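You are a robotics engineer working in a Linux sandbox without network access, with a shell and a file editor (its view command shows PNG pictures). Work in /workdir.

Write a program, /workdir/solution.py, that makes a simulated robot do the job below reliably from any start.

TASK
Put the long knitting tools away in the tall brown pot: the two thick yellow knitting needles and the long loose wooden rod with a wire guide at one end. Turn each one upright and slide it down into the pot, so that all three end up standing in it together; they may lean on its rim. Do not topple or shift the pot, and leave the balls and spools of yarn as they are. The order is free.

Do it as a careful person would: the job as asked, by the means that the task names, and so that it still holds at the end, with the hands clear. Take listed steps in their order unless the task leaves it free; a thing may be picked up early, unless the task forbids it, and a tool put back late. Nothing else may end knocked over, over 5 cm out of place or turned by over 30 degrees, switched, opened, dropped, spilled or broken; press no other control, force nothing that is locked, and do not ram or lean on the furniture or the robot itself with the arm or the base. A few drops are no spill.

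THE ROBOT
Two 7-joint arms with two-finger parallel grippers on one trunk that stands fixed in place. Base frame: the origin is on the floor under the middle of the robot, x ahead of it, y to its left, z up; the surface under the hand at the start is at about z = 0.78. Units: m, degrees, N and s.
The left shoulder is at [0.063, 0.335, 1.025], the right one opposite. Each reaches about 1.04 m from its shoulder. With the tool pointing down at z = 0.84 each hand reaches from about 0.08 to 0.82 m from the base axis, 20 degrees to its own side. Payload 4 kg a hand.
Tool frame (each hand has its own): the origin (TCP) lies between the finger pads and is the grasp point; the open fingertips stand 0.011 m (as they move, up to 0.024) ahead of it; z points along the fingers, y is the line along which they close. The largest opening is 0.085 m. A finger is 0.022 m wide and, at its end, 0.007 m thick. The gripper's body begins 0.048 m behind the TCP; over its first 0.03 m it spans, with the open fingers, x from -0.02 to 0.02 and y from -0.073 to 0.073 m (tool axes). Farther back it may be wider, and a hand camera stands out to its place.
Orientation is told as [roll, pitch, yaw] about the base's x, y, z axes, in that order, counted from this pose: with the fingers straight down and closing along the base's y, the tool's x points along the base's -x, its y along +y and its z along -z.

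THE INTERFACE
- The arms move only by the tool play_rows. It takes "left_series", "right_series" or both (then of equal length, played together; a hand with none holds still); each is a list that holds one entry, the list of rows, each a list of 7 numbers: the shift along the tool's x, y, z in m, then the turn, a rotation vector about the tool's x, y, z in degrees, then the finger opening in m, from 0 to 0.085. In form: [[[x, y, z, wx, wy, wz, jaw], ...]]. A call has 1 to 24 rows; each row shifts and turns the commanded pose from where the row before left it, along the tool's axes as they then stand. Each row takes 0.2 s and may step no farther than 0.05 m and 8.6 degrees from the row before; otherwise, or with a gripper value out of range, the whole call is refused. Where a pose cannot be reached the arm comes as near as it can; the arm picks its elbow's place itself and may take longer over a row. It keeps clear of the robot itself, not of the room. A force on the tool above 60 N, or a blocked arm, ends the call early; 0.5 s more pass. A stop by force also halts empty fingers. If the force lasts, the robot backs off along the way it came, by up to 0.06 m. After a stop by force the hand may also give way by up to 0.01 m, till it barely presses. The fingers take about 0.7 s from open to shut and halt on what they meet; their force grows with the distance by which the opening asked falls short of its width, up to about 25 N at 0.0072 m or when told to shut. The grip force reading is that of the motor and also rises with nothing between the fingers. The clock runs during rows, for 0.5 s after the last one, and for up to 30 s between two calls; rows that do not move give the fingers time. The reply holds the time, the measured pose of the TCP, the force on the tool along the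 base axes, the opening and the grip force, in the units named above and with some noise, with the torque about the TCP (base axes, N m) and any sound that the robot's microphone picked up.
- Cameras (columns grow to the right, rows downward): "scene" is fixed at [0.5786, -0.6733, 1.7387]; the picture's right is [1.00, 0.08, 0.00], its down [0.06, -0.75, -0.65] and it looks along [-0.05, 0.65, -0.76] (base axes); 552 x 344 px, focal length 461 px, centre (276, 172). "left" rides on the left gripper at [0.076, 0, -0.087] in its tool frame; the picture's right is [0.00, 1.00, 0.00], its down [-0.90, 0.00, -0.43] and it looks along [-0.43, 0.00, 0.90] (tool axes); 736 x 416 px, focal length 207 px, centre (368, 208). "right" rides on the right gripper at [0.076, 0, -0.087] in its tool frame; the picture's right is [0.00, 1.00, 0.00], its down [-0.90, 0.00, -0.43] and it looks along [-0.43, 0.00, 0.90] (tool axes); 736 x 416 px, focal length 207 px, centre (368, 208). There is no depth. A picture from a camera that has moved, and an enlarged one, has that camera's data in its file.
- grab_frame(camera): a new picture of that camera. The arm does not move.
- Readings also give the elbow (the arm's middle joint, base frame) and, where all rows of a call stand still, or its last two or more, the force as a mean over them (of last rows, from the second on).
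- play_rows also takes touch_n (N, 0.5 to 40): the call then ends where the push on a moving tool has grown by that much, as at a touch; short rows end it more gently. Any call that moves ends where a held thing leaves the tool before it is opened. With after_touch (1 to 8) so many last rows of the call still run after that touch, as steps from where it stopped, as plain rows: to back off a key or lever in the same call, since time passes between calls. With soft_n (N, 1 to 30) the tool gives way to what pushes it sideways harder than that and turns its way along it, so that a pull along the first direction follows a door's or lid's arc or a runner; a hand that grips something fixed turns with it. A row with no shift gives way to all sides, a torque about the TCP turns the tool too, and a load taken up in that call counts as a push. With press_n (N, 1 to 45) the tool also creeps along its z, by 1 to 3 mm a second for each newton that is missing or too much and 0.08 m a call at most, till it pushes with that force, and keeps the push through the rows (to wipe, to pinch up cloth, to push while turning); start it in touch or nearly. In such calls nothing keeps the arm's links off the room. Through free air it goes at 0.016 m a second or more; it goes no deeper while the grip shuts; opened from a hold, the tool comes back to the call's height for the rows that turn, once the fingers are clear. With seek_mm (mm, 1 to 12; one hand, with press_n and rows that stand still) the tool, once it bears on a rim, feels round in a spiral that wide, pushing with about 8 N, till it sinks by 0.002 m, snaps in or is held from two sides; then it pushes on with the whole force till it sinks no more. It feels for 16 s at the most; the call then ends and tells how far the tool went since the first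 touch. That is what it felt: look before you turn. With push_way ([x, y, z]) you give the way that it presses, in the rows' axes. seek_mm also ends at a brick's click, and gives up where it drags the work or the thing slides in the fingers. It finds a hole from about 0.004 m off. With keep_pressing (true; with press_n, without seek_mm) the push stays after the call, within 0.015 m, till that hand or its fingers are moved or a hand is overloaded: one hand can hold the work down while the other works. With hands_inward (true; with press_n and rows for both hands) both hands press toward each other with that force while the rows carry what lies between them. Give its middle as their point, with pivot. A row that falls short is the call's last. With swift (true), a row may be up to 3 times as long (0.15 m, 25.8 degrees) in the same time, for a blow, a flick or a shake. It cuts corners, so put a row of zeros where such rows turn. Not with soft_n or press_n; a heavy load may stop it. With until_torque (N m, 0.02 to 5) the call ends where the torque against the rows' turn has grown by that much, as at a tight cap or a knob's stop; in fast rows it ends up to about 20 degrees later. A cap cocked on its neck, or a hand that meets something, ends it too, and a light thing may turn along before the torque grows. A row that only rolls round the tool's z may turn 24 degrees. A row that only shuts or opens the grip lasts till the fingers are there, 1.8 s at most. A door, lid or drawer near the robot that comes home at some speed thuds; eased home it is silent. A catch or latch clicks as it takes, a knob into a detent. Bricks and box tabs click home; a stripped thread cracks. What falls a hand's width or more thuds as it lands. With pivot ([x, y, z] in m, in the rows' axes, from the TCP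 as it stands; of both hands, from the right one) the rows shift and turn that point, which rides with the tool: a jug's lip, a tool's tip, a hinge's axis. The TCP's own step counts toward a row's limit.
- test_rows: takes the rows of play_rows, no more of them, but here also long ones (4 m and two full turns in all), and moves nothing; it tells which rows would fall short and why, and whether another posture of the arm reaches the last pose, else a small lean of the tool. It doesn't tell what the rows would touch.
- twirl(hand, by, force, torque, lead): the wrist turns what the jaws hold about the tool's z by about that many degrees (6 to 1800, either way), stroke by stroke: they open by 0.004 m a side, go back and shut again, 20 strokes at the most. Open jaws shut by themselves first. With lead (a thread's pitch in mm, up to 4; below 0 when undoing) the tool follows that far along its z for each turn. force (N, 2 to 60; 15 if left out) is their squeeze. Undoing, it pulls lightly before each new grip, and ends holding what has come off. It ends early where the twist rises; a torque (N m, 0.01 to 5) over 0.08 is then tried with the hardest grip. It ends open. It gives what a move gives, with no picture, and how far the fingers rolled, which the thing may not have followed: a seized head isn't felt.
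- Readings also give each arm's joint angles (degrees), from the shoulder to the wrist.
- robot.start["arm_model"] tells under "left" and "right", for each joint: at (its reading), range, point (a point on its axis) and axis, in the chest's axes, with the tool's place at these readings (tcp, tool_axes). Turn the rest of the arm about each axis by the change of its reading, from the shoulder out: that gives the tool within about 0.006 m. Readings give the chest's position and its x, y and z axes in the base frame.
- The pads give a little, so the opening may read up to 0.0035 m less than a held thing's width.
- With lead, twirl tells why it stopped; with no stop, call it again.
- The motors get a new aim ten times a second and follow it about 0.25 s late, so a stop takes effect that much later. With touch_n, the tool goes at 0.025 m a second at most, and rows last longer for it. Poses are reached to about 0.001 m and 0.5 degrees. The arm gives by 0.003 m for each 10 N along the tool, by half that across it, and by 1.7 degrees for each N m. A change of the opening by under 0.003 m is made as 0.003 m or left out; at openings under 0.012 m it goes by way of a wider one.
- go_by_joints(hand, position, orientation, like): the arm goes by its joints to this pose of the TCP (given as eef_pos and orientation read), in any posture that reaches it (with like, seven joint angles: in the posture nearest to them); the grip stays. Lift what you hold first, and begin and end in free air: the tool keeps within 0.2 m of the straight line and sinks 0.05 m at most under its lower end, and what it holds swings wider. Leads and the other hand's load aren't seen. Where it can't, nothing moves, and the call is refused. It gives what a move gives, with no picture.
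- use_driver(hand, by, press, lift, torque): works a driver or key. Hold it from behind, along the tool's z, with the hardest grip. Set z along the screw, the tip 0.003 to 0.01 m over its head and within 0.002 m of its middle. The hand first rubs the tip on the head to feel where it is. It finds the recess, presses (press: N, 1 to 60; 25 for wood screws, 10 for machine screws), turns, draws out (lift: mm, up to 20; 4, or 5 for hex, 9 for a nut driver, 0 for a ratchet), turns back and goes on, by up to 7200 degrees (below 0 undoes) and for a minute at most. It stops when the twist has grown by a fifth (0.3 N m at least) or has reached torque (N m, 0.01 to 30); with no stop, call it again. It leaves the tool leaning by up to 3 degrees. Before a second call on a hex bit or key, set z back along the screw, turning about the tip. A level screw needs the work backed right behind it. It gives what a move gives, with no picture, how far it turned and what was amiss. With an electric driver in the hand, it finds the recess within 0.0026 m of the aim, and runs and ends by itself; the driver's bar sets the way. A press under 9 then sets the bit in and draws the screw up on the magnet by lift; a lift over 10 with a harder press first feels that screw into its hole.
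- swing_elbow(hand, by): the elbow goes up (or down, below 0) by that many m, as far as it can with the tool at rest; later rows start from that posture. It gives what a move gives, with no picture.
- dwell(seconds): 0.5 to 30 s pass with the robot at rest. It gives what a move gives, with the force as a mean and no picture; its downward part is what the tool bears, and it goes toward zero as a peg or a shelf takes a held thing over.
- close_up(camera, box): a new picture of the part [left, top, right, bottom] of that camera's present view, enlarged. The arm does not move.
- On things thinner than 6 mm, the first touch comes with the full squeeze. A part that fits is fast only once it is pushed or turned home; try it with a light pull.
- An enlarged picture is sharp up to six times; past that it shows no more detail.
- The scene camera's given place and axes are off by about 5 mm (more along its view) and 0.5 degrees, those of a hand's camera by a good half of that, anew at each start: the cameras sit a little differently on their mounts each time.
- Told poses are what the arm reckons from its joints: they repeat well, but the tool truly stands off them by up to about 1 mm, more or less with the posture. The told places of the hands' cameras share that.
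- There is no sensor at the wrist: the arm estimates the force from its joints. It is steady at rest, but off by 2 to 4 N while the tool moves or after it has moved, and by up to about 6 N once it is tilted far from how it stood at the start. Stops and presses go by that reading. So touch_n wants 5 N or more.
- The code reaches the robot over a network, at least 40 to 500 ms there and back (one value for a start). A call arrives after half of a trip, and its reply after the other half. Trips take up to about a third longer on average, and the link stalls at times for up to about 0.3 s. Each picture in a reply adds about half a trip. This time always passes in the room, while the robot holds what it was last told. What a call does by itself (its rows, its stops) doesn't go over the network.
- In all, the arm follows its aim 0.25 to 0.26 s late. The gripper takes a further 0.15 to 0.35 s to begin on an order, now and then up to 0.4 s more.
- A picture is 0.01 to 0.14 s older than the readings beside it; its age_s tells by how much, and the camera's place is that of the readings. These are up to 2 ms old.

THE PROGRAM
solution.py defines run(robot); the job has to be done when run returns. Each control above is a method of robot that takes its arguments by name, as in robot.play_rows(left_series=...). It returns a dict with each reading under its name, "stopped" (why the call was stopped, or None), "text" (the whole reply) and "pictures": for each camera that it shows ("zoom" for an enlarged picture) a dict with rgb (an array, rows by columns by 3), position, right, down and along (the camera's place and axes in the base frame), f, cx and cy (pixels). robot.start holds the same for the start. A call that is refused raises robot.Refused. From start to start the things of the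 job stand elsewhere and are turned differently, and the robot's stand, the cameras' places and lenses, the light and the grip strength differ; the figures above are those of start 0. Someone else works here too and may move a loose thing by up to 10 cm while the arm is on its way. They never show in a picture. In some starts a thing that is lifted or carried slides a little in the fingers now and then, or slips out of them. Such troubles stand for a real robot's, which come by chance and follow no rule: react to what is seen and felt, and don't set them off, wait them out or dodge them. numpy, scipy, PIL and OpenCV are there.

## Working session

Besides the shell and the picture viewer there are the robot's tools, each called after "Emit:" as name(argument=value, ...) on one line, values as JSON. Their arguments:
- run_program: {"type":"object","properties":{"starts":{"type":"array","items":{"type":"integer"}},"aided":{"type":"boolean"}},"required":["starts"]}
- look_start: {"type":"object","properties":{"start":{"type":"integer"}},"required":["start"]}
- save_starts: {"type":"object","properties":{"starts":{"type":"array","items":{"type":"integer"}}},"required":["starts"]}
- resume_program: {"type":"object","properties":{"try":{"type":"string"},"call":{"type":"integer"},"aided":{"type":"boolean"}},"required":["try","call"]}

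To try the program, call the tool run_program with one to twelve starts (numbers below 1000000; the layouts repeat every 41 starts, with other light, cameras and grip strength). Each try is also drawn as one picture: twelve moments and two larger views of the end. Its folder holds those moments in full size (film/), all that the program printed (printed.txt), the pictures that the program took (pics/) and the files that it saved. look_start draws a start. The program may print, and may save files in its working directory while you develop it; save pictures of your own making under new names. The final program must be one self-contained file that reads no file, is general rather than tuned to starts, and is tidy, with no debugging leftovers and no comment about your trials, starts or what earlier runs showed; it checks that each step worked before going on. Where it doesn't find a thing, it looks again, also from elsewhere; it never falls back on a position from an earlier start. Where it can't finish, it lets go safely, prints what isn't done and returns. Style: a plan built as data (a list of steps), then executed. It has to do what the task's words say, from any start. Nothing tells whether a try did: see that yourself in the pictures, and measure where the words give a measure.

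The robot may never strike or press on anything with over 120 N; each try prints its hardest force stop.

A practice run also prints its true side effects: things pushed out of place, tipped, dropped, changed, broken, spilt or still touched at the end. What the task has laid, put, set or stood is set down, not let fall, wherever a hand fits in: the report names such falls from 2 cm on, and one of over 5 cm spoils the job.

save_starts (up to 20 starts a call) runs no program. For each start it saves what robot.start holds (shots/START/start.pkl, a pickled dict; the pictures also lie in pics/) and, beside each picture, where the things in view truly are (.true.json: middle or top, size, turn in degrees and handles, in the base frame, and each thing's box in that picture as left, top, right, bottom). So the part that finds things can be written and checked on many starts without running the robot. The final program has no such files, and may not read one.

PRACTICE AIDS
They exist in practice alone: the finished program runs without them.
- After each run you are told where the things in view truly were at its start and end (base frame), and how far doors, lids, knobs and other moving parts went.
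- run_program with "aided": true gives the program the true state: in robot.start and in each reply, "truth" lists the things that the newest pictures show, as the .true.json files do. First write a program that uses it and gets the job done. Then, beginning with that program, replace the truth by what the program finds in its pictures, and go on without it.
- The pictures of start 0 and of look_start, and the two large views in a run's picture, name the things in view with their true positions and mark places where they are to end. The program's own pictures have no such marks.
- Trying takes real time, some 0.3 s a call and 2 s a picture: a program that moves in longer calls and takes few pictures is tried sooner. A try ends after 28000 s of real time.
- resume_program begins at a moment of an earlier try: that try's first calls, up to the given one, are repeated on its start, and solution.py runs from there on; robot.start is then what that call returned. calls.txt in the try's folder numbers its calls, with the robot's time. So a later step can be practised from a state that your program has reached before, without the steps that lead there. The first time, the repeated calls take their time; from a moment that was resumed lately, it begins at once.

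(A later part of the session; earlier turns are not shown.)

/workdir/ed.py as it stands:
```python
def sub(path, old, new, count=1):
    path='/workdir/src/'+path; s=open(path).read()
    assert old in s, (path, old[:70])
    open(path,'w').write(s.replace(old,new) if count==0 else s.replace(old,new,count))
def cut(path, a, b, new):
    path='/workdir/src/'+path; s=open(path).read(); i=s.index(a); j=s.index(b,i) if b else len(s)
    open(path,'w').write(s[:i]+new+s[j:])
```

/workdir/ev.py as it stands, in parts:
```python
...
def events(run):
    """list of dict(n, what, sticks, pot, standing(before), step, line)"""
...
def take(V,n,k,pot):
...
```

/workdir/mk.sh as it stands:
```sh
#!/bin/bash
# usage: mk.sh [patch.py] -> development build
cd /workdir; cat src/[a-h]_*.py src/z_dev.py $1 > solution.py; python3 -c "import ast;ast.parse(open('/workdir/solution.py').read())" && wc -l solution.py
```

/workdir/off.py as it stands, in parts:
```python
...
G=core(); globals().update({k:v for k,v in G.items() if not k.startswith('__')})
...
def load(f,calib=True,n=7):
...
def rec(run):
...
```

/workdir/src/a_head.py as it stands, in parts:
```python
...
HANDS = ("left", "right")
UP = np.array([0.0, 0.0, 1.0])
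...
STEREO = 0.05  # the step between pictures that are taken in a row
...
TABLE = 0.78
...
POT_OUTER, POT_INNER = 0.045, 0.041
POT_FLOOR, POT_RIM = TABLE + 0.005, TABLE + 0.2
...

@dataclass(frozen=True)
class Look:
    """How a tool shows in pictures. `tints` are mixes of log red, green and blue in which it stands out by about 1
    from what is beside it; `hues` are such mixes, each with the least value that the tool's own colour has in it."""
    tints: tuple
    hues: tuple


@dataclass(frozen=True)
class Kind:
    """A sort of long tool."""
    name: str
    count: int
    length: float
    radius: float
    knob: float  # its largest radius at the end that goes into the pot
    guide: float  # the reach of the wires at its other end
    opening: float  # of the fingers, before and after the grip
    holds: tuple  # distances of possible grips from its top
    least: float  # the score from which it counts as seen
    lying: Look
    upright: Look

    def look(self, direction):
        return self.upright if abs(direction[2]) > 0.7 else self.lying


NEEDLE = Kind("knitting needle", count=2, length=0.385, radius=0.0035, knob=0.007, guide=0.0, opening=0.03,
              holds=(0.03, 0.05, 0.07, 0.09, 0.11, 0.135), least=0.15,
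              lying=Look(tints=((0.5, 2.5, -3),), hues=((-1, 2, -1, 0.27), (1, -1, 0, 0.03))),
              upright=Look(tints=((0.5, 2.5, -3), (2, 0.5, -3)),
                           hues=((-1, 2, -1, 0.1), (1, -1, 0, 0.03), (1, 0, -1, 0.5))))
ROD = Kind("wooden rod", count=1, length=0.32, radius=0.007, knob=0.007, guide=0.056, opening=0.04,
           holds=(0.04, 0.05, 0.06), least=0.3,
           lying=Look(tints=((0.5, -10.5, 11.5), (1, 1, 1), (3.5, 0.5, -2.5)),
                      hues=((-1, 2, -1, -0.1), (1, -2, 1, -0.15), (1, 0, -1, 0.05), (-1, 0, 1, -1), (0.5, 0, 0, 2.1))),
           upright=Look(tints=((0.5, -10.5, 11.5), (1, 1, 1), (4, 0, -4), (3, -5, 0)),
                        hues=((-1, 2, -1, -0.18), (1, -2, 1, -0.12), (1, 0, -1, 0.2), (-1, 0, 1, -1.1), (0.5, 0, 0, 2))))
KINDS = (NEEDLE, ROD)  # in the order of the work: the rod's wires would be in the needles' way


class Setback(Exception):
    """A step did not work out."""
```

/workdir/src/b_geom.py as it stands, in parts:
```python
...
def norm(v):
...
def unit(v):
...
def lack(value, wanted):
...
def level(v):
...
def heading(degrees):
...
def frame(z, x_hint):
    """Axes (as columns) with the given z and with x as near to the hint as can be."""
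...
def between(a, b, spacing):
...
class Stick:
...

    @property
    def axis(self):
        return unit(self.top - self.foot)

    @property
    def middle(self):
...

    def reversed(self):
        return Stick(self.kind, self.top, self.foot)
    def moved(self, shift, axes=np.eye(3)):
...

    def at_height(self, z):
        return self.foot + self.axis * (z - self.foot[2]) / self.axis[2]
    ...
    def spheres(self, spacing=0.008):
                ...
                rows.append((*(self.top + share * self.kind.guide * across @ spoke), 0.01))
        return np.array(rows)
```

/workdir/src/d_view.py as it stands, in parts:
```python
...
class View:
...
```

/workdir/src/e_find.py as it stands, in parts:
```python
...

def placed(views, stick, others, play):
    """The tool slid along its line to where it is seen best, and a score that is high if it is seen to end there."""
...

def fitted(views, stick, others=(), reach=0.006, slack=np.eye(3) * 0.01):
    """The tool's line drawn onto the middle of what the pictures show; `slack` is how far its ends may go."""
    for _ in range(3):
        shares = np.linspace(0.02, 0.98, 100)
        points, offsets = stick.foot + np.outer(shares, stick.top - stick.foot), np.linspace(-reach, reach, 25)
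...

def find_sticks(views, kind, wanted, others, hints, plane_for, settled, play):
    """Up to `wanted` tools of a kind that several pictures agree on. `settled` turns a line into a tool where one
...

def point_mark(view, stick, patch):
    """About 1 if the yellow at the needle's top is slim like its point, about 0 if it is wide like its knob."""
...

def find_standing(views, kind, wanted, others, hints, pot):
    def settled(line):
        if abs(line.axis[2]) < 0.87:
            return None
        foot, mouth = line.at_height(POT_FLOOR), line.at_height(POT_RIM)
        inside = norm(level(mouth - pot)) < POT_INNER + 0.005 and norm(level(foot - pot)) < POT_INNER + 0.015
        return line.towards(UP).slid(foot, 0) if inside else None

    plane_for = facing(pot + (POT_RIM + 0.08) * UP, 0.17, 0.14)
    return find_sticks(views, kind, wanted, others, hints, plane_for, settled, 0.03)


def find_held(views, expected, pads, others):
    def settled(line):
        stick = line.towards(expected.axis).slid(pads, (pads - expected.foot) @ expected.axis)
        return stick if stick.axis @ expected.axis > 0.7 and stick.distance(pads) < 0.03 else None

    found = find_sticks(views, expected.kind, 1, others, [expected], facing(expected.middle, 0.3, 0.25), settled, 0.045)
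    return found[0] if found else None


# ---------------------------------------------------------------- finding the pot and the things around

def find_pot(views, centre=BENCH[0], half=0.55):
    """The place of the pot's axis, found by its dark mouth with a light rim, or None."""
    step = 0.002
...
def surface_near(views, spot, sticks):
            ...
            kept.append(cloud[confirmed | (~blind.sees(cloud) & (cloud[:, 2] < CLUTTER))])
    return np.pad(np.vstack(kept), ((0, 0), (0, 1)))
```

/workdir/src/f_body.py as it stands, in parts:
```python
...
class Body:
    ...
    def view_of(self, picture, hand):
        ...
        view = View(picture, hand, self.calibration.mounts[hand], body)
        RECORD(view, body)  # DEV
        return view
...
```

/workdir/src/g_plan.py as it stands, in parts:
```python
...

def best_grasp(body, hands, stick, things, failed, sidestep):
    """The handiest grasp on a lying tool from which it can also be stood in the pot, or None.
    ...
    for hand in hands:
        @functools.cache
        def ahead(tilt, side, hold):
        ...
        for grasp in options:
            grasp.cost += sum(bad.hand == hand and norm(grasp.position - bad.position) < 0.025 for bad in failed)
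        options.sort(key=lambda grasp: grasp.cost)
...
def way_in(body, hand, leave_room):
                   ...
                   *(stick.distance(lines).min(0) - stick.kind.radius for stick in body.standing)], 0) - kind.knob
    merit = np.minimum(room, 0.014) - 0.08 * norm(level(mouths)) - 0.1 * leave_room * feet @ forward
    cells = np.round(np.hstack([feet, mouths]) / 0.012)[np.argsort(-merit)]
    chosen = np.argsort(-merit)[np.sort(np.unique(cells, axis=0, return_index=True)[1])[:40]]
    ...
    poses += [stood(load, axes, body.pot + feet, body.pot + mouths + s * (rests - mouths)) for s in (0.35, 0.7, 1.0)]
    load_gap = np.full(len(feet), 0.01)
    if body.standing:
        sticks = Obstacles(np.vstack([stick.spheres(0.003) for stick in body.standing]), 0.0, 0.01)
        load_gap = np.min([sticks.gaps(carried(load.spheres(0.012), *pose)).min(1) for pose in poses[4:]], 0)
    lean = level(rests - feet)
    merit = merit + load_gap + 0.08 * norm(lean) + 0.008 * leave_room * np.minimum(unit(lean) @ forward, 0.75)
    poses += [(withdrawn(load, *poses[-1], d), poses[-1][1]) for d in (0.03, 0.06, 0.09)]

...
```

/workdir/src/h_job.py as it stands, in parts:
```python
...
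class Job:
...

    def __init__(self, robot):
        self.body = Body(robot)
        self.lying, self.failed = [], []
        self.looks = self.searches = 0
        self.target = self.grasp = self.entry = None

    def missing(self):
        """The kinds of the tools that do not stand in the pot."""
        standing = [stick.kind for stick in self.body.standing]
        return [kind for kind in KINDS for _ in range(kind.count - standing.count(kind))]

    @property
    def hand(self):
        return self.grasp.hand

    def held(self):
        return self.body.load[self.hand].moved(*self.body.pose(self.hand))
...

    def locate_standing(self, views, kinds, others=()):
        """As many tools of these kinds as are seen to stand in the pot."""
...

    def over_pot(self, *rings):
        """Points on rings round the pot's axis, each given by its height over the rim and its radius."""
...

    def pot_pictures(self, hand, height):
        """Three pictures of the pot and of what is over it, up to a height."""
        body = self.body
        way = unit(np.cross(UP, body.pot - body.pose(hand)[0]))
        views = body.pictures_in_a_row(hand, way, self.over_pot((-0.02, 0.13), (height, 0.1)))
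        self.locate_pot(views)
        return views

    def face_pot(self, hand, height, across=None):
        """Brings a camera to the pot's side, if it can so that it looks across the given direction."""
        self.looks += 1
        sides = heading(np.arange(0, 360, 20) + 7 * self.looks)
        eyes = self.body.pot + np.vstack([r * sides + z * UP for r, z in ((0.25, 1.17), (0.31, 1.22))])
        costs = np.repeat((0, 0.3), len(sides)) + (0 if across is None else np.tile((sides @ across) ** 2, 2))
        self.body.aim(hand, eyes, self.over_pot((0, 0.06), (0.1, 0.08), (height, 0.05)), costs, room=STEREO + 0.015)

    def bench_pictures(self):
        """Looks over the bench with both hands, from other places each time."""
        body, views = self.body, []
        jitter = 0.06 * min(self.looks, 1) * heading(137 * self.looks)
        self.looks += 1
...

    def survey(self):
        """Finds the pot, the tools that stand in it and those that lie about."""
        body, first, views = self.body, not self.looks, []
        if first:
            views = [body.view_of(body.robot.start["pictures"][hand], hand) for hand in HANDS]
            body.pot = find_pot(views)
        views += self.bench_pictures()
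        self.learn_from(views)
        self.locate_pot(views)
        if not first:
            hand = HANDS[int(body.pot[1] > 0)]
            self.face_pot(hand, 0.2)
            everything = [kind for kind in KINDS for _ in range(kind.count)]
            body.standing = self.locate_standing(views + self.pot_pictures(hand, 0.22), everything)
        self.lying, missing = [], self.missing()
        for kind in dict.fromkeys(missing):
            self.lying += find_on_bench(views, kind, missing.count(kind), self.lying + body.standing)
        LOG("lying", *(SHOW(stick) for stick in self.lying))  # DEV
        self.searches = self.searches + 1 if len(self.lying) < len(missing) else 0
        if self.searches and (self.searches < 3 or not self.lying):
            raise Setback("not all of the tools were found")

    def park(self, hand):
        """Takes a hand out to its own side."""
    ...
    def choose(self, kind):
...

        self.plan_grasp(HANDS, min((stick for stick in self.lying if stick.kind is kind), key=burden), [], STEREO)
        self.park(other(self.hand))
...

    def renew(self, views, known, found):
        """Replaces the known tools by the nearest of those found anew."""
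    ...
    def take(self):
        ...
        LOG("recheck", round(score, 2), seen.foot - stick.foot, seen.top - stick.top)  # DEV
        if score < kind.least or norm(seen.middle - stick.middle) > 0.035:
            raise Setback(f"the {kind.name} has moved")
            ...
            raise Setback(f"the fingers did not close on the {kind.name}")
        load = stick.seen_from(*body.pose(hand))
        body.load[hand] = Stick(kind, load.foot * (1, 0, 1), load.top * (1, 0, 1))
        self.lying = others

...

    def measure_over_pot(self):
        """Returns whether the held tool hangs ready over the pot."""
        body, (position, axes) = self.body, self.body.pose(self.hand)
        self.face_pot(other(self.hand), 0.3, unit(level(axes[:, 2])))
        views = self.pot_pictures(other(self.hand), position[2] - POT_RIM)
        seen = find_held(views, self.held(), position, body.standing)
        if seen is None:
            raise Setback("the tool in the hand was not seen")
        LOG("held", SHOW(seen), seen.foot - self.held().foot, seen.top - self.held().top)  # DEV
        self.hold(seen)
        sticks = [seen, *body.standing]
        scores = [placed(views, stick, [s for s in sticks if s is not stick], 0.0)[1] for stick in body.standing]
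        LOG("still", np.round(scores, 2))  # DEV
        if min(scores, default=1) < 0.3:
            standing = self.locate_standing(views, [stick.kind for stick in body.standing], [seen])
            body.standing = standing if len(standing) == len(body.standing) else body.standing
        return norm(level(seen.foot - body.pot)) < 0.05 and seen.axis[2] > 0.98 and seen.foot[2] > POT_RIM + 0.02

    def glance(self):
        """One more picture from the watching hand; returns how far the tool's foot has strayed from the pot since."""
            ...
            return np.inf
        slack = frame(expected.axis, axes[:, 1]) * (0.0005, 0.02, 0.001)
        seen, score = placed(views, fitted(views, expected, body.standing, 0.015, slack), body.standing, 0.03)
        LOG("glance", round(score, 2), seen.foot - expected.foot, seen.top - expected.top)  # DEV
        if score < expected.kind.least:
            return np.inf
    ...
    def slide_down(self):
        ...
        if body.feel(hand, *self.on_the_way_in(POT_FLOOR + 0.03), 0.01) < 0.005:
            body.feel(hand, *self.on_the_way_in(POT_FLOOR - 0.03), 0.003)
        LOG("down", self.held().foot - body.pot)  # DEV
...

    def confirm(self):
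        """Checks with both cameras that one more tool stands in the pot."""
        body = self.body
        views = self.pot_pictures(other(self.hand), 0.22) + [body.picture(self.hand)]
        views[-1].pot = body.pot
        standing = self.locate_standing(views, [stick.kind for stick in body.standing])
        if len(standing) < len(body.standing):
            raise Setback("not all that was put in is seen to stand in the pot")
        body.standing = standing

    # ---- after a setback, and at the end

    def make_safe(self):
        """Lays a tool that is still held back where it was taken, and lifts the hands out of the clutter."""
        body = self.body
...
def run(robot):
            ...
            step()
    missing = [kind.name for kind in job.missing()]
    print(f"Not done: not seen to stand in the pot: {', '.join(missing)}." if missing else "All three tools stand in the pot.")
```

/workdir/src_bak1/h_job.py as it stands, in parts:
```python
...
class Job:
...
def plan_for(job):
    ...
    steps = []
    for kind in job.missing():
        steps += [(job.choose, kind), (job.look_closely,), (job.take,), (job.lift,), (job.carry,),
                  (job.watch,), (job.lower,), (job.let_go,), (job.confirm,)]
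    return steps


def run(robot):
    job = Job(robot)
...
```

```bash
cd /workdir && python3 - <<'E'
from ed import *
cut('a_head.py','''@dataclass(frozen=True)
class Look:''','''KINDS = ''','''@dataclass(frozen=True)
class Look:
    """How a tool shows in pictures; colours are mixes of log red, green and blue."""
    tints: tuple  # mixes in which it stands out by about 1 from what is beside it
    hues: tuple  # mixes, each followed by the least value that the tool's own colour has in it
    least: float  # the score from which it counts as seen


@dataclass(frozen=True)
class Kind:
    """A sort of long tool."""
    name: str
    count: int
    length: float
    radius: float
    knob: float  # its largest radius at the end that goes into the pot
    guide: float  # the reach of the wires at its other end
    opening: float  # of the fingers, before and after the grip
    holds: tuple  # distances of possible grips from its top
    lying: Look
    upright: Look

    def look(self, direction):
        return self.upright if abs(direction[2]) > 0.7 else self.lying


NEEDLE = Kind(
    "knitting needle", count=2, length=0.385, radius=0.0035, knob=0.007, guide=0.0, opening=0.03,
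    holds=(0.03, 0.05, 0.07, 0.09, 0.11, 0.135),
    lying=Look(tints=((0.5, 2.5, -3), (-5, 9, -2.5)), least=0.18,
               hues=((-1, 2, -1, 0.22), (1, -1, 0, 0.03), (1, 0, -1, 0.3))),
    upright=Look(tints=((0.5, 2.5, -3), (2, 0.5, -3)), least=0.3,
                 hues=((-1, 2, -1, 0.1), (1, -1, 0, 0.03), (1, 0, -1, 0.5))))
ROD = Kind(
    "wooden rod", count=1, length=0.32, radius=0.007, knob=0.007, guide=0.056, opening=0.04,
    holds=(0.04, 0.05, 0.06),
    lying=Look(tints=((0.5, -10.5, 11.5), (1, 1, 1), (3.5, 0.5, -2.5)), least=0.3,
               hues=((-1, 2, -1, -0.1), (1, -2, 1, -0.15), (1, 0, -1, 0.05), (-1, 0, 1, -1), (0.5, 0, 0, 2.1))),
    upright=Look(tints=((0.5, -10.5, 11.5), (1, 1, 1), (4, 0, -4), (3, -5, 0)), least=0.25,
                 hues=((-1, 2, -1, -0.18), (1, -2, 1, -0.12), (1, 0, -1, 0.2), (-1, 0, 1, -1.1), (0.5, 0, 0, 2))))
''')
sub('b_geom.py','''    def reversed(self):''','''    @property
    def least(self):
        return self.kind.look(self.axis).least

    def reversed(self):''')
sub('b_geom.py','''    def at_height(self, z):''','''    def pinched(self, position, axes):
        """The tool in the plane between a hand's flat finger pads, where a grip keeps it."""
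        local = self.seen_from(position, axes)
        return Stick(self.kind, local.foot * (1, 0, 1), local.top * (1, 0, 1)).moved(position, axes)

    def at_height(self, z):''')
cut('e_find.py','def fitted(','    for _ in range(3):\n        shares','''def fitted(views, stick, others=(), reach=0.006, fixed=np.zeros(3)):
    """The tool's line drawn onto the middle of what the pictures show, without a shift in the fixed direction."""
    slack = 0.01 * (np.eye(3) - np.outer(fixed, fixed))
''')
cut('e_find.py','def find_sticks(','def point_mark','''def find_sticks(views, kind, wanted, others, hints, plane_for, settled, play, fixed=np.zeros(3)):
    """Up to `wanted` tools of a kind that several pictures agree on. `settled` turns a line into a tool where one
    can be, else into None; `play` is how far along its line that tool may still be off."""
    def rated(guess, known):
        stick = settled(fitted(views, guess, known, fixed=fixed))
        stick, score = placed(views, stick, known, min(play, 0.06)) if stick else (guess, 0)
        return stick, score - stick.least

    def fresh(candidates, known):
        return [guess for guess in candidates if not any(stick.runs_along(guess) for stick in known)]

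    lines = [(view, line) for view in views for line in lines_on(view, kind, plane_for(view))]
    spans = [crossed(*a, *b) for a, b in itertools.combinations(lines, 2) if a[0] is not b[0]]
    guesses = [Stick(kind, *span) for span in spans if span is not None]
    guesses += [fitted(views, hint, others, 0.012, fixed) for hint in hints]
    guesses = [placed(views, guess, (), play) for guess in map(settled, guesses) if guess]
    shortlist, found = [], []
    for guess, _ in sorted(guesses, key=lambda guess: -guess[1]):
        shortlist += fresh([guess], [*others, *shortlist]) if len(shortlist) < 14 else []
    shortlist = [rated(guess, others)[0] for guess in shortlist]
    while len(found) <= wanted:
        known = [*others, *found]
        best = sorted(fresh(shortlist, known), key=lambda guess: -placed(views, guess, known, 0.03)[1])[:2]
        stick, excess = max((rated(guess, known) for guess in best), key=lambda pair: pair[1], default=(None, 0))
        if excess <= 0:
            break
        found.append(stick)
    while found:
        excesses = np.zeros(len(found))
        for index, stick in enumerate(found):
            found[index], excesses[index] = rated(stick, [*others, *found[:index], *found[index + 1:]])
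        LOG(kind.name, "guesses", len(guesses), "excess", np.round(excesses, 2))  # DEV
        if len(found) <= wanted and excesses.min() > 0:
            break
        del found[excesses.argmin()]
    return found


''')
cut('e_find.py','def find_standing(','# ---------------------------------------------------------------- finding the pot','''def find_standing(views, kind, wanted, others, hints, pot):
    def settled(line):
        if abs(line.axis[2]) < 0.87 or norm(level(line.at_height(POT_RIM) - pot)) > POT_OUTER + 0.005:
            return None
        seen, foot = line.at_height(POT_RIM + 0.06), line.at_height(POT_FLOOR)
        foot -= unit(level(foot - pot)) * lack(POT_INNER, norm(level(foot - pot)))
        return Stick(kind, foot, seen).slid(foot, 0)

    plane_for = facing(pot + (POT_RIM + 0.08) * UP, 0.17, 0.14)
    return find_sticks(views, kind, wanted, others, hints, plane_for, settled, 0.018)


def find_held(views, expected, position, axes, others):
    """The tool in the hand with this pose, or None."""
    def settled(line):
        stick = line.pinched(position, axes).towards(expected.axis)
        stick = stick.slid(position, (position - expected.foot) @ expected.axis)
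        return stick if stick.axis @ expected.axis > 0.7 and stick.distance(position) < 0.03 else None

    plane_for = facing(expected.middle, 0.3, 0.25)
    found = find_sticks(views, expected.kind, 1, others, [expected], plane_for, settled, 0.045, axes[:, 1])
    return found[0] if found else None


''')
E
cat > t32.py <<'E'
from ev import *
import sys
tot=[0,0]
for run in sorted(os.listdir('runs')):
    if run[:3] not in sys.argv[2:]: continue
    V,rb=rec(run); E=events(run); put=[]
    for e in E:
        if e['what']=='held':
            last=e['sticks'][0]
            if 'h' in sys.argv[1]:
                vs=take(V,e['n'],3,e['pot']); hand=other(vs[0].camera)
                b=Body(rb); b.now=vs[-1].now; pos,ax=b.pose(hand)
                ex=Stick(last.kind,last.foot-e['tail'][0],last.top-e['tail'][1]).pinched(pos,ax)
                s=find_held(vs,ex,pos,ax,e['standing'])
                if last.kind is ROD or s is None: print(run,e['n'],s and (s.seen_from(pos,ax).foot,ex.seen_from(pos,ax).foot,f"{placed(vs,s,e['standing'],0)[1]:.2f}"))
        if e['what']=='standing' and e['step']!='watch' and 's' in sys.argv[1]:
            if e['step']=='confirm': put.append(last.kind)
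            vs=take(V,e['n'],4 if e['step']=='confirm' else 7,e['pot']); found=[]
            for k in KINDS: found+=find_standing(vs,k,k.count,found,[s for s in e['standing'] if s.kind is k],e['pot'])
            got=[s.kind for s in found]
            tot[got==put]+=1
            print(run,e['n'],e['step'][0],'ok ' if got==put else 'BAD',len(put),*[f"{s.kind.name[0]} {np.round(s.top-e['pot'],2)} {placed(vs,s,[o for o in found if o is not s],0)[1]:.2f}" for s in found])
print(tot)
E
(python3 t32.py h 012 013 > /tmp/h.txt &) ; python3 t32.py s 012 013 > /tmp/s.txt; cat /tmp/h.txt | sed 's/array//g'; grep -e BAD -e '^\[' /tmp/s.txt
```

```text
012_start0 39 (([0.304, 0.   , 0.043]), ([0.264, 0.   , 0.016]), '0.81')
012_start0 42 (([ 0.285, -0.   ,  0.042]), ([0.297, 0.   , 0.042]), '0.73')
012_start10 49 (([ 0.287, -0.   ,  0.021]), ([0.266, 0.   , 0.017]), '0.66')
012_start10 52 (([0.29 , 0.   , 0.021]), ([0.301, 0.   , 0.022]), '0.68')
012_start11 39 (([ 0.304, -0.   ,  0.017]), ([0.265, 0.   , 0.016]), '0.84')
012_start19 53 (([0.284, 0.   , 0.015]), ([0.265, 0.   , 0.017]), '0.73')
013_start2 49 (([0.259, 0.   , 0.015]), ([0.261, 0.   , 0.016]), '0.82')
013_start2 53 (([0.279, 0.   , 0.015]), ([0.261, 0.   , 0.009]), '0.67')
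013_start2 56 (([0.283, 0.   , 0.015]), ([0.279, 0.   , 0.013]), '0.67')
013_start2 59 (([0.28 , 0.   , 0.015]), ([ 0.25 , -0.   ,  0.015]), '0.66')
013_start2 62 None
013_start3 39 (([0.265, 0.   , 0.078]), ([0.265, 0.   , 0.078]), '0.62')
013_start4 39 (([-0.302,  0.   ,  0.02 ]), ([-0.281,  0.   ,  0.019]), '0.89')
013_start4 44 (([-0.282, -0.   ,  0.019]), ([-0.315,  0.   ,  0.02 ]), '0.78')
013_start4 49 (([-0.282,  0.   ,  0.02 ]), ([-0.281,  0.   ,  0.031]), '0.76')
013_start4 54 (([-0.329, -0.   ,  0.021]), ([-0.283, -0.   ,  0.027]), '0.51')
013_start5 59 (([ 0.279, -0.   ,  0.018]), ([0.282, 0.   , 0.016]), '0.65')
013_start6 60 (([0.277, 0.   , 0.017]), ([0.27 , 0.   , 0.016]), '0.86')
013_start7 39 (([0.282, 0.   , 0.017]), ([0.281, 0.   , 0.016]), '0.61')
013_start8 115 (([-0.283,  0.   ,  0.032]), ([-0.281,  0.   ,  0.019]), '0.55')
013_start8 119 (([-0.301,  0.   ,  0.042]), ([-0.27 ,  0.   ,  0.044]), '0.71')
013_start8 122 (([-0.286, -0.   ,  0.04 ]), ([-0.295,  0.   ,  0.04 ]), '0.70')
013_start8 125 (([-0.302,  0.   ,  0.04 ]), ([-0.284,  0.   ,  0.039]), '0.69')
013_start8 128 (([-0.285,  0.   ,  0.04 ]), ([-0.297,  0.   ,  0.036]), '0.68')
013_start8 131 (([-0.303,  0.   ,  0.042]), ([-0.292,  0.   ,  0.032]), '0.57')
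013_start8 145 (([0.278, 0.   , 0.031]), ([0.282, 0.   , 0.016]), '0.78')
013_start9 39 (([0.271, 0.   , 0.015]), ([0.271, 0.   , 0.016]), '0.76')
[0, 0]
012_start0 48 c BAD 3 k [ 0.07 -0.05  1.17] 0.68 k [ 0.08 -0.06  1.16] 0.63
012_start11 32 c BAD 2 k [ 0.09 -0.02  1.17] 0.65
013_start2 53 l BAD 2 k [ 0.09 -0.01  1.17] 0.41 w [ 0.01 -0.03  1.12] 0.40
013_start2 59 l BAD 2 k [ 0.08 -0.02  1.16] 0.72
013_start2 62 l BAD 2 k [ 0.07 -0.02  1.16] 0.38 w [ 0.01 -0.02  1.12] 0.30
013_start4 44 l BAD 2
013_start5 65 c BAD 3 k [ 0.09 -0.03  1.15] 0.61 k [ 0.07 -0.01  1.16] 0.68
013_start6 19 c BAD 1 k [0.08 0.02 1.17] 0.78 w [-0.04  0.02  1.11] 0.26
013_start6 32 c BAD 2 k [0.09 0.02 1.17] 0.74 w [-0.02  0.01  1.09] 0.32
013_start6 39 s BAD 2 k [0.08 0.03 1.17] 0.73
013_start6 46 s BAD 2 k [0.09 0.02 1.17] 0.73
013_start6 73 c BAD 4 k [0.08 0.02 1.17] 0.72 k [0.1  0.   1.16] 0.60 w [-0.04  0.05  1.08] 0.73
013_start7 32 c BAD 2 k [ 0.08 -0.03  1.17] 0.77
013_start7 45 c BAD 3 k [ 0.08 -0.02  1.16] 0.69 w [-0.05 -0.02  1.08] 0.62
013_start7 52 s BAD 3 k [ 0.08 -0.02  1.17] 0.82 w [-0.06 -0.03  1.1 ] 0.73
013_start7 59 s BAD 3 k [ 0.08 -0.02  1.17] 0.77 w [-0.06 -0.03  1.1 ] 0.75
013_start7 66 s BAD 3 k [ 0.09 -0.02  1.17] 0.76 w [-0.06 -0.03  1.09] 0.79
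013_start8 108 c BAD 2 k [0.06 0.03 1.17] 0.70
013_start8 119 l BAD 2 k [0.08 0.03 1.13] 0.50
013_start8 122 l BAD 2 k [0.08 0.04 1.13] 0.49
013_start8 125 l BAD 2 k [0.08 0.03 1.13] 0.51
013_start8 128 l BAD 2 k [0.08 0.04 1.13] 0.51 w [-0.02  0.02  1.12] 0.30
013_start8 131 l BAD 2 k [0.08 0.04 1.13] 0.43
013_start9 45 c BAD 3 k [ 0.06 -0.05  1.16] 0.67 k [ 0.08 -0.07  1.15] 0.64
013_start9 52 s BAD 3 k [ 0.08 -0.06  1.16] 0.56
013_start9 59 s BAD 3 k [ 0.08 -0.07  1.16] 0.76 k [ 0.07 -0.05  1.17] 0.47
013_start9 66 s BAD 3 k [ 0.08 -0.07  1.16] 0.79 k [ 0.07 -0.05  1.17] 0.40
013_start9 73 s BAD 3 k [ 0.08 -0.06  1.16] 0.69 k [ 0.07 -0.05  1.17] 0.47
013_start9 80 s BAD 3 k [ 0.08 -0.07  1.16] 0.70 k [ 0.07 -0.05  1.17] 0.44
[29, 42]
```

```bash
cd /workdir && python3 - <<'E'
from ed import *
sub('a_head.py','least=0.25,','least=0.35,')
sub('e_find.py','settled, 0.045, axes[:, 1])','settled, 0.03, axes[:, 1])')
sub('e_find.py','''def placed(views''','''def is_gone(views, stick, others):
    """Whether the pictures show that the tool is not at its place."""
    stick = fitted(views, stick, others)
    shown, weight = evidence(views, stick.kind, between(stick.foot, stick.top, 0.003), others)
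    return (shown - 0.25) @ weight < -3


def placed(views''')
cut('h_job.py','    def __init__','    @property','''    def __init__(self, robot):
        self.body = Body(robot)
        self.lying, self.things, self.failed = [], [], []
        self.counted = dict.fromkeys(KINDS, 0)  # the most of each kind that were seen in the pot together
        self.looks = self.searches = 0
        self.target = self.grasp = self.entry = None

    def missing(self):
        """The kinds of the tools that were not put into the pot."""
        return [kind for kind in KINDS for _ in range(kind.count - len(of_kind(kind, self.body.standing)))]

    def unseen(self):
        """The kinds of the tools that were put into the pot, but not seen there."""
        return [kind for kind in KINDS for _ in of_kind(kind, self.body.standing)[self.counted[kind]:]]

''')
cut('h_job.py','    def locate_standing','    def over_pot','''    def count_standing(self, views, held=()):
        """Looks in the pot for all tools that are not elsewhere; one that is hidden there keeps its old place."""
        body, standing = self.body, []
        for kind in KINDS:
            wanted, hidden = kind.count - len(of_kind(kind, [*self.lying, *held])), of_kind(kind, body.standing)
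            seen = find_standing(views, kind, wanted, [*held, *standing], hidden, body.pot) if wanted else []
            for stick in seen[:len(hidden)]:
                hidden.remove(min(hidden, key=stick.offset))
            self.counted[kind] = max(self.counted[kind], len(seen))
            standing += (seen + hidden)[:wanted]
        body.standing = standing
        LOG("standing", *(SHOW(stick) for stick in standing), list(self.counted.values()))  # DEV

''')
cut('h_job.py','    def pot_pictures','    def bench_pictures','''    def pot_pictures(self, hand, height):
        """Three pictures of the pot and of what is over it, up to a height."""
        way = unit(np.cross(UP, self.body.pot - self.body.pose(hand)[0]))
        return self.body.pictures_in_a_row(hand, way, self.over_pot((-0.02, 0.13), (height, 0.1)))

    def face_pot(self, hand, height, eye_height, avoided):
        """Brings a camera to the pot's side, if it can so that it does not look along the avoided directions."""
        self.looks += 1
        sides = heading(np.arange(0, 360, 20) + 7 * self.looks)
        eyes = np.vstack([distance * sides + (POT_RIM + eye_height * distance / 0.25) * UP for distance in (0.25, 0.31)])
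        costs = np.repeat((0, 0.3), len(sides)) + np.tile(2 * np.sum((unit(level(avoided)) @ sides.T) ** 4, 0), 2)
        targets = self.over_pot((0, 0.06), (0.1, 0.08), (height, 0.05))
        self.body.aim(hand, self.body.pot + eyes, targets, costs, room=STEREO + 0.015)

    def side_pictures(self, hand, earlier):
        """Pictures of the pot from a new side, and from so low that the tools show against the room."""
        self.face_pot(hand, 0.2, 0.07, [view.position - self.body.pot for view in earlier])
        return self.pot_pictures(hand, 0.22)

''')
cut('h_job.py','    def survey','    def park','''    def survey(self):
        """Finds the pot, the tools that lie about and those that stand in it."""
        body, first, views = self.body, not self.looks, []
        self.lying, self.things, self.grasp = [], [], None
        if first:
            views = [body.view_of(body.robot.start["pictures"][hand], hand) for hand in HANDS]
            body.pot = find_pot(views)
        views += self.bench_pictures()
        self.learn_from(views)
        self.locate_pot(views)
        for kind in KINDS:
            if self.counted[kind] < kind.count:
                self.lying += find_on_bench(views, kind, kind.count - self.counted[kind], self.lying + body.standing)
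        LOG("lying", *(SHOW(stick) for stick in self.lying))  # DEV
        if not first:
            self.count_standing(views + self.side_pictures(HANDS[int(body.pot[1] > 0)], views[-1:]))
        self.searches = self.searches + 1 if len(self.lying) < len(self.missing()) else 0
        if self.searches and (self.searches < 3 or not self.lying):
            raise Setback("not all of the tools were found")

''')
cut('h_job.py','        self.plan_grasp(HANDS, min','    def renew','''        self.plan_grasp(min(of_kind(kind, self.lying), key=burden), None, STEREO)

    def plan_grasp(self, stick, near_hand, sidestep):
        things = [*self.things, *(lying.spheres(0.004) for lying in self.lying if lying is not stick)]
        grasp = best_grasp(self.body, near_hand, stick, things, self.failed, sidestep)
        if grasp is None:
            raise Setback(f"no grasp on the {stick.kind.name} was found")
        self.target, self.grasp = stick, grasp

    def look_closely(self):
        """Measures the chosen tool and what lies around it, and settles the grasp."""
        body = self.body
        for _ in range(3):
            old, kind, hand = self.target, self.target.kind, self.hand
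            self.park(other(hand))
            body.travel(hand, self.grasp.postures)
            views = body.pictures_in_a_row(hand, self.grasp.axes[:, 1])
            self.learn_from(views[::2])
            alike = of_kind(kind, self.lying)
            rest = [stick for stick in self.lying if stick.kind is not kind] + body.standing
            found = find_lying(views, kind, len(alike), rest, alike, (old.middle, heading(0), heading(90), 0.33, 0.33))
            new = self.renew(views, alike, found).get(old)
            LOG("close", *(SHOW(stick) for stick in found))  # DEV
            if new is None:
                raise Setback(f"the {kind.name} is no longer where it was")
            self.things = [surface_near(views, self.grasp.position, self.lying)]
            self.plan_grasp(new, hand, 0.0)
            around = self.grasp.position + 0.04 * heading(np.arange(0, 360, 60))
            if views[1].sees(around).mean() > 0.8 and norm(self.grasp.position - views[1].position) < 0.36:
                return self.park(other(self.hand))
            self.plan_grasp(new, self.hand, STEREO)
        raise Setback(f"the {kind.name} could not be seen well")

''')
sub('e_find.py','''    return np.pad(np.vstack(kept), ((0, 0), (0, 1)))''','''    points = np.vstack(kept)
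    return np.pad(points[points[:, 2] > TABLE + 0.022], ((0, 0), (0, 1)))''')
sub('h_job.py','if score < kind.least or','if score < stick.least or')
sub('h_job.py','''        load = stick.seen_from(*body.pose(hand))
        body.load[hand] = Stick(kind, load.foot * (1, 0, 1), load.top * (1, 0, 1))
''','''        self.hold(stick.pinched(*body.pose(hand)))
''')
cut('h_job.py','    def measure_over_pot','    def glance','''    def measure_over_pot(self):
        """Returns whether the held tool hangs ready over the pot."""
        body, (position, axes) = self.body, self.body.pose(self.hand)
        self.face_pot(other(self.hand), 0.3, 0.19, [np.cross(UP, axes[:, 1])])
        views = self.pot_pictures(other(self.hand), position[2] - POT_RIM)
        self.locate_pot(views)
        seen = find_held(views, self.held(), position, axes, body.standing)
        if seen is None:
            raise Setback("the tool in the hand was not seen")
        LOG("held", SHOW(seen), seen.foot - self.held().foot, seen.top - self.held().top)  # DEV
        self.hold(seen)
        if any(is_gone(views, stick, [seen]) for stick in body.standing):
            self.count_standing(views, [seen])
        return norm(level(seen.foot - body.pot)) < 0.06 and seen.axis[2] > 0.96 and seen.foot[2] > POT_RIM + 0.02

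''')
cut('h_job.py','        slack = frame(','        LOG("glance"','''        seen, score = placed(views, fitted(views, expected, body.standing, 0.015, axes[:, 1]), body.standing, 0.03)
''')
sub('h_job.py','score < expected.kind.least','score < expected.least')
sub('h_job.py','POT_FLOOR - 0.03), 0.003)','POT_FLOOR - 0.04), 0.003)')
cut('h_job.py','    def confirm','    # ---- after a setback','''    def confirm(self):
        """Checks that the pot still stands and that one more tool is in it, from several sides if need be."""
        views = self.pot_pictures(other(self.hand), 0.22)
        self.locate_pot(views)
        views.append(self.body.picture(self.hand))
        self.count_standing(views)
        for hand in (self.hand, other(self.hand)):
            if self.unseen():
                views = views[-2:] + self.side_pictures(hand, views[-2:])
                self.count_standing(views)
        if self.unseen():
            raise Setback("not all that was put in is seen to stand in the pot")

''')
cut('h_job.py','''    missing = [kind.name''',None,'''    for kind in job.missing():
        print(f"Not done: a {kind.name} is not in the pot.")
    for kind in job.unseen():
        print(f"Not sure: a {kind.name} was stood in the pot, but was not seen there afterwards.")
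    if not job.missing() and not job.unseen():
        print("All three tools stand in the pot.")
''')
sub('b_geom.py','''        return np.array(rows)
''','''        return np.array(rows)


def of_kind(kind, sticks):
    return [stick for stick in sticks if stick.kind is kind]
''')
sub('f_body.py','''        RECORD(view, body)''','''        view.pot = self.pot
        RECORD(view, body)''')
# grasp planning with both hands
cut('g_plan.py','def best_grasp','        @functools.cache','''def best_grasp(body, near_hand, stick, things, failed, sidestep):
    """The handiest grasp on a lying tool from which it can also be stood in the pot, or None.
    `things` are spheres; `sidestep` is the room for pictures that is wanted where the approach begins."""
    things = np.vstack([*things, body.pot_spheres(), *(standing.spheres() for standing in body.standing)])
    common, found = grasp_options(stick, things), []
    for hand in sorted(HANDS, key=lambda hand: hand != near_hand):
''')
sub('g_plan.py','''            grasp.cost += sum(bad''','''            grasp.cost += near_hand == other(hand)
            grasp.cost += sum(bad''')
# the way in: rest opposite the foot and apart from the others
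sub('g_plan.py','''    merit = np.minimum(room, 0.014) - 0.08 * norm(level(mouths)) - 0.1 * leave_room * feet @ forward
''','''    falls = -unit(level(feet))  # a tool comes to rest on the side opposite its foot
    apart = np.min([np.ones(len(feet)), *(norm(falls - unit(level(stick.axis))) for stick in body.standing)], 0)
    merit = (np.minimum(room, 0.014) - 0.08 * norm(level(mouths)) - 0.1 * leave_room * feet @ forward
             + 0.3 * np.minimum(apart, 0.7) * norm(level(feet)))
''')
sub('g_plan.py','''    merit = merit + load_gap + 0.08 * norm(lean) + 0.008 * leave_room * np.minimum(unit(lean) @ forward, 0.75)
''','''    merit = (merit + load_gap + 0.15 * np.sum(lean * falls[line], 1)
             + 0.008 * leave_room * np.minimum(unit(lean) @ forward, 0.75))
''')
E
cat > t33.py <<'E'
from ev import *
import sys
for run in sorted(os.listdir('runs')):
    if run[:3] not in sys.argv[1:]: continue
    V,rb=rec(run); E=events(run)
    for i,e in enumerate(E):
        if e['what']=='held': last=e
        if e['what']=='way' and e['standing']:
            b=Body(rb); b.now=V[e['n']-1].now; b.pot=e['pot']; b.standing=last['standing']; hand=other(V[e['n']-1].camera)
            s=last['sticks'][0].pinched(*b.pose(hand)); b.load[hand]=s.seen_from(*b.pose(hand))
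            msg=[]; G['LOG']=lambda *a: msg.append(a)
            w=way_in(b,hand,s.kind is NEEDLE)
            ang=lambda v:int(np.degrees(np.arctan2(v[1],v[0])))
            print(run,s.kind.name[:3],'others',[ang(t.axis) for t in b.standing],'fwd',ang(b.pose(hand)[1][:,2]),'old fall',ang(-e['tail'][0]),'|',w and f"fall {ang(-w[0])} r {norm(w[0][:2]):.3f} lean {ang(w[2]-w[0])} {norm((w[2]-w[0])[:2]):.3f} room {msg[0][5]:.3f} load {msg[0][6]:.3f} hand {msg[0][7]:.3f}")
E
python3 t33.py 012 013
```

```text
012_start0 kni others [-22] fwd -29 old fall -105 | fall 52 r 0.023 lean -58 0.003 room 0.011 load 0.010 hand 0.021
012_start0 woo others [-34, -48] fwd -44 old fall 24 | fall 24 r 0.024 lean 71 0.020 room 0.006 load 0.001 hand 0.031
012_start10 kni others [-43] fwd -45 old fall 15 | fall 15 r 0.023 lean -29 0.028 room 0.011 load 0.010 hand 0.045
012_start10 woo others [-28, -45] fwd -45 old fall -135 | fall -135 r 0.025 lean 158 0.011 room 0.006 load 0.006 hand 0.056
012_start11 kni others [-18] fwd -14 old fall 52 | fall 52 r 0.023 lean 24 0.023 room 0.011 load 0.010 hand 0.019
012_start11 woo others [-4, -23] fwd -15 old fall -127 | fall 24 r 0.024 lean 53 0.045 room 0.007 load 0.004 hand 0.044
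012_start19 kni others [-20] fwd -14 old fall 37 | fall 52 r 0.023 lean 24 0.023 room 0.011 load 0.010 hand 0.023
012_start19 woo others [-1, -14] fwd -30 old fall -114 | fall -135 r 0.025 lean -179 0.039 room 0.008 load 0.006 hand 0.039
013_start2 kni others [-20] fwd -30 old fall 37 | fall 52 r 0.023 lean -25 0.009 room 0.011 load 0.010 hand 0.024
013_start2 woo others [-2, -18] fwd -89 old fall -161 | fall -135 r 0.025 lean 170 0.032 room 0.009 load 0.010 hand 0.030
013_start2 woo others [-4] fwd -90 old fall -161 | fall -108 r 0.019 lean -127 0.044 room 0.015 load 0.010 hand 0.027
013_start3 kni others [15] fwd 74 old fall 95 | fall 84 r 0.022 lean 121 0.021 room 0.010 load 0.009 hand 0.019
013_start3 woo others [14, 106] fwd 60 old fall 174 | fall 155 r 0.024 lean -143 0.021 room 0.009 load 0.009 hand 0.051
013_start4 kni others [16] fwd -30 old fall -65 | fall -45 r 0.025 lean -61 0.034 room 0.008 load 0.006 hand 0.025
013_start4 woo others [-19, 3] fwd -105 old fall -135 | fall 135 r 0.025 lean -170 0.032 room 0.003 load 0.003 hand 0.022
013_start4 woo others [-4, -142] fwd -104 old fall -35 | fall 65 r 0.024 lean 103 0.034 room 0.006 load -0.003 hand 0.009
013_start4 woo others [-36, -2] fwd -104 old fall -35 | fall -155 r 0.024 lean -168 0.050 room 0.002 load 0.002 hand 0.040
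013_start4 woo others [-36, -2] fwd -104 old fall -35 | fall -155 r 0.024 lean -169 0.047 room 0.003 load 0.003 hand 0.042
013_start5 kni others [-17] fwd -30 old fall 52 | fall 52 r 0.023 lean -32 0.008 room 0.010 load 0.010 hand 0.025
013_start5 woo others [1, -16] fwd -89 old fall -135 | fall -135 r 0.025 lean -179 0.039 room 0.009 load 0.006 hand 0.028
013_start6 kni others [15] fwd -29 old fall -52 | fall -45 r 0.025 lean -70 0.040 room 0.008 load 0.008 hand 0.022
013_start6 woo others [7] fwd -90 old fall 142 | fall 114 r 0.024 lean 160 0.038 room 0.010 load 0.010 hand 0.021
013_start7 kni others [-20] fwd -30 old fall 52 | fall 52 r 0.023 lean -24 0.005 room 0.011 load 0.010 hand 0.021
013_start7 woo others [-17, -10] fwd -90 old fall -114 | fall -114 r 0.024 lean 176 0.024 room 0.007 load 0.007 hand 0.030
013_start8 kni others [15] fwd 60 old fall 105 | fall 74 r 0.023 lean 18 0.037 room 0.009 load 0.009 hand 0.025
013_start8 woo others [21, 16] fwd -75 old fall -173 | fall -45 r 0.025 lean -94 0.035 room 0.008 load 0.005 hand 0.022
013_start8 woo others [43, 27] fwd -45 old fall -37 | fall -52 r 0.023 lean -79 0.037 room 0.011 load 0.009 hand 0.024
013_start9 kni others [-43] fwd -45 old fall 29 | fall 15 r 0.023 lean -47 0.014 room 0.011 load 0.010 hand 0.024
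013_start9 woo others [-22, -44] fwd -45 old fall -135 | fall -135 r 0.025 lean 161 0.009 room 0.009 load 0.010 hand 0.053
```

```bash
cd /workdir && python3 - <<'E'
from ed import *
sub('g_plan.py','np.full(len(feet), 0.01)','np.full(len(feet), 0.005)')
sub('g_plan.py','for stick in body.standing]), 0.0, 0.01)','for stick in body.standing]), 0.0, 0.005)')
sub('g_plan.py','merit + load_gap + 0.15 *','merit + 1.5 * load_gap + 0.25 *')
E
python3 t33.py 012 013 | grep " kni"; ./mk.sh
```

```text
012_start0 kni others [-22] fwd -29 old fall -105 | fall 45 r 0.025 lean 64 0.053 room 0.009 load 0.004 hand 0.025
012_start10 kni others [-43] fwd -45 old fall 15 | fall 15 r 0.023 lean -28 0.042 room 0.011 load 0.005 hand 0.024
012_start11 kni others [-18] fwd -14 old fall 52 | fall 45 r 0.025 lean 64 0.053 room 0.009 load 0.004 hand 0.026
012_start19 kni others [-20] fwd -14 old fall 37 | fall 37 r 0.023 lean 41 0.030 room 0.011 load 0.005 hand 0.023
013_start2 kni others [-20] fwd -30 old fall 37 | fall 24 r 0.024 lean 14 0.032 room 0.008 load 0.005 hand 0.021
013_start3 kni others [15] fwd 74 old fall 95 | fall 95 r 0.022 lean 117 0.032 room 0.009 load 0.005 hand 0.030
013_start4 kni others [16] fwd -30 old fall -65 | fall -45 r 0.025 lean -75 0.050 room 0.008 load 0.004 hand 0.032
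013_start5 kni others [-17] fwd -30 old fall 52 | fall -65 r 0.024 lean -32 0.024 room 0.005 load 0.005 hand 0.023
013_start6 kni others [15] fwd -29 old fall -52 | fall -52 r 0.023 lean -79 0.049 room 0.011 load 0.004 hand 0.023
013_start7 kni others [-20] fwd -30 old fall 52 | fall 24 r 0.024 lean 39 0.032 room 0.007 load 0.005 hand 0.023
013_start8 kni others [15] fwd 60 old fall 105 | fall 65 r 0.024 lean 51 0.033 room 0.008 load 0.005 hand 0.026
013_start9 kni others [-43] fwd -45 old fall 29 | fall 15 r 0.023 lean -4 0.031 room 0.011 load 0.005 hand 0.017
1690 solution.py
```

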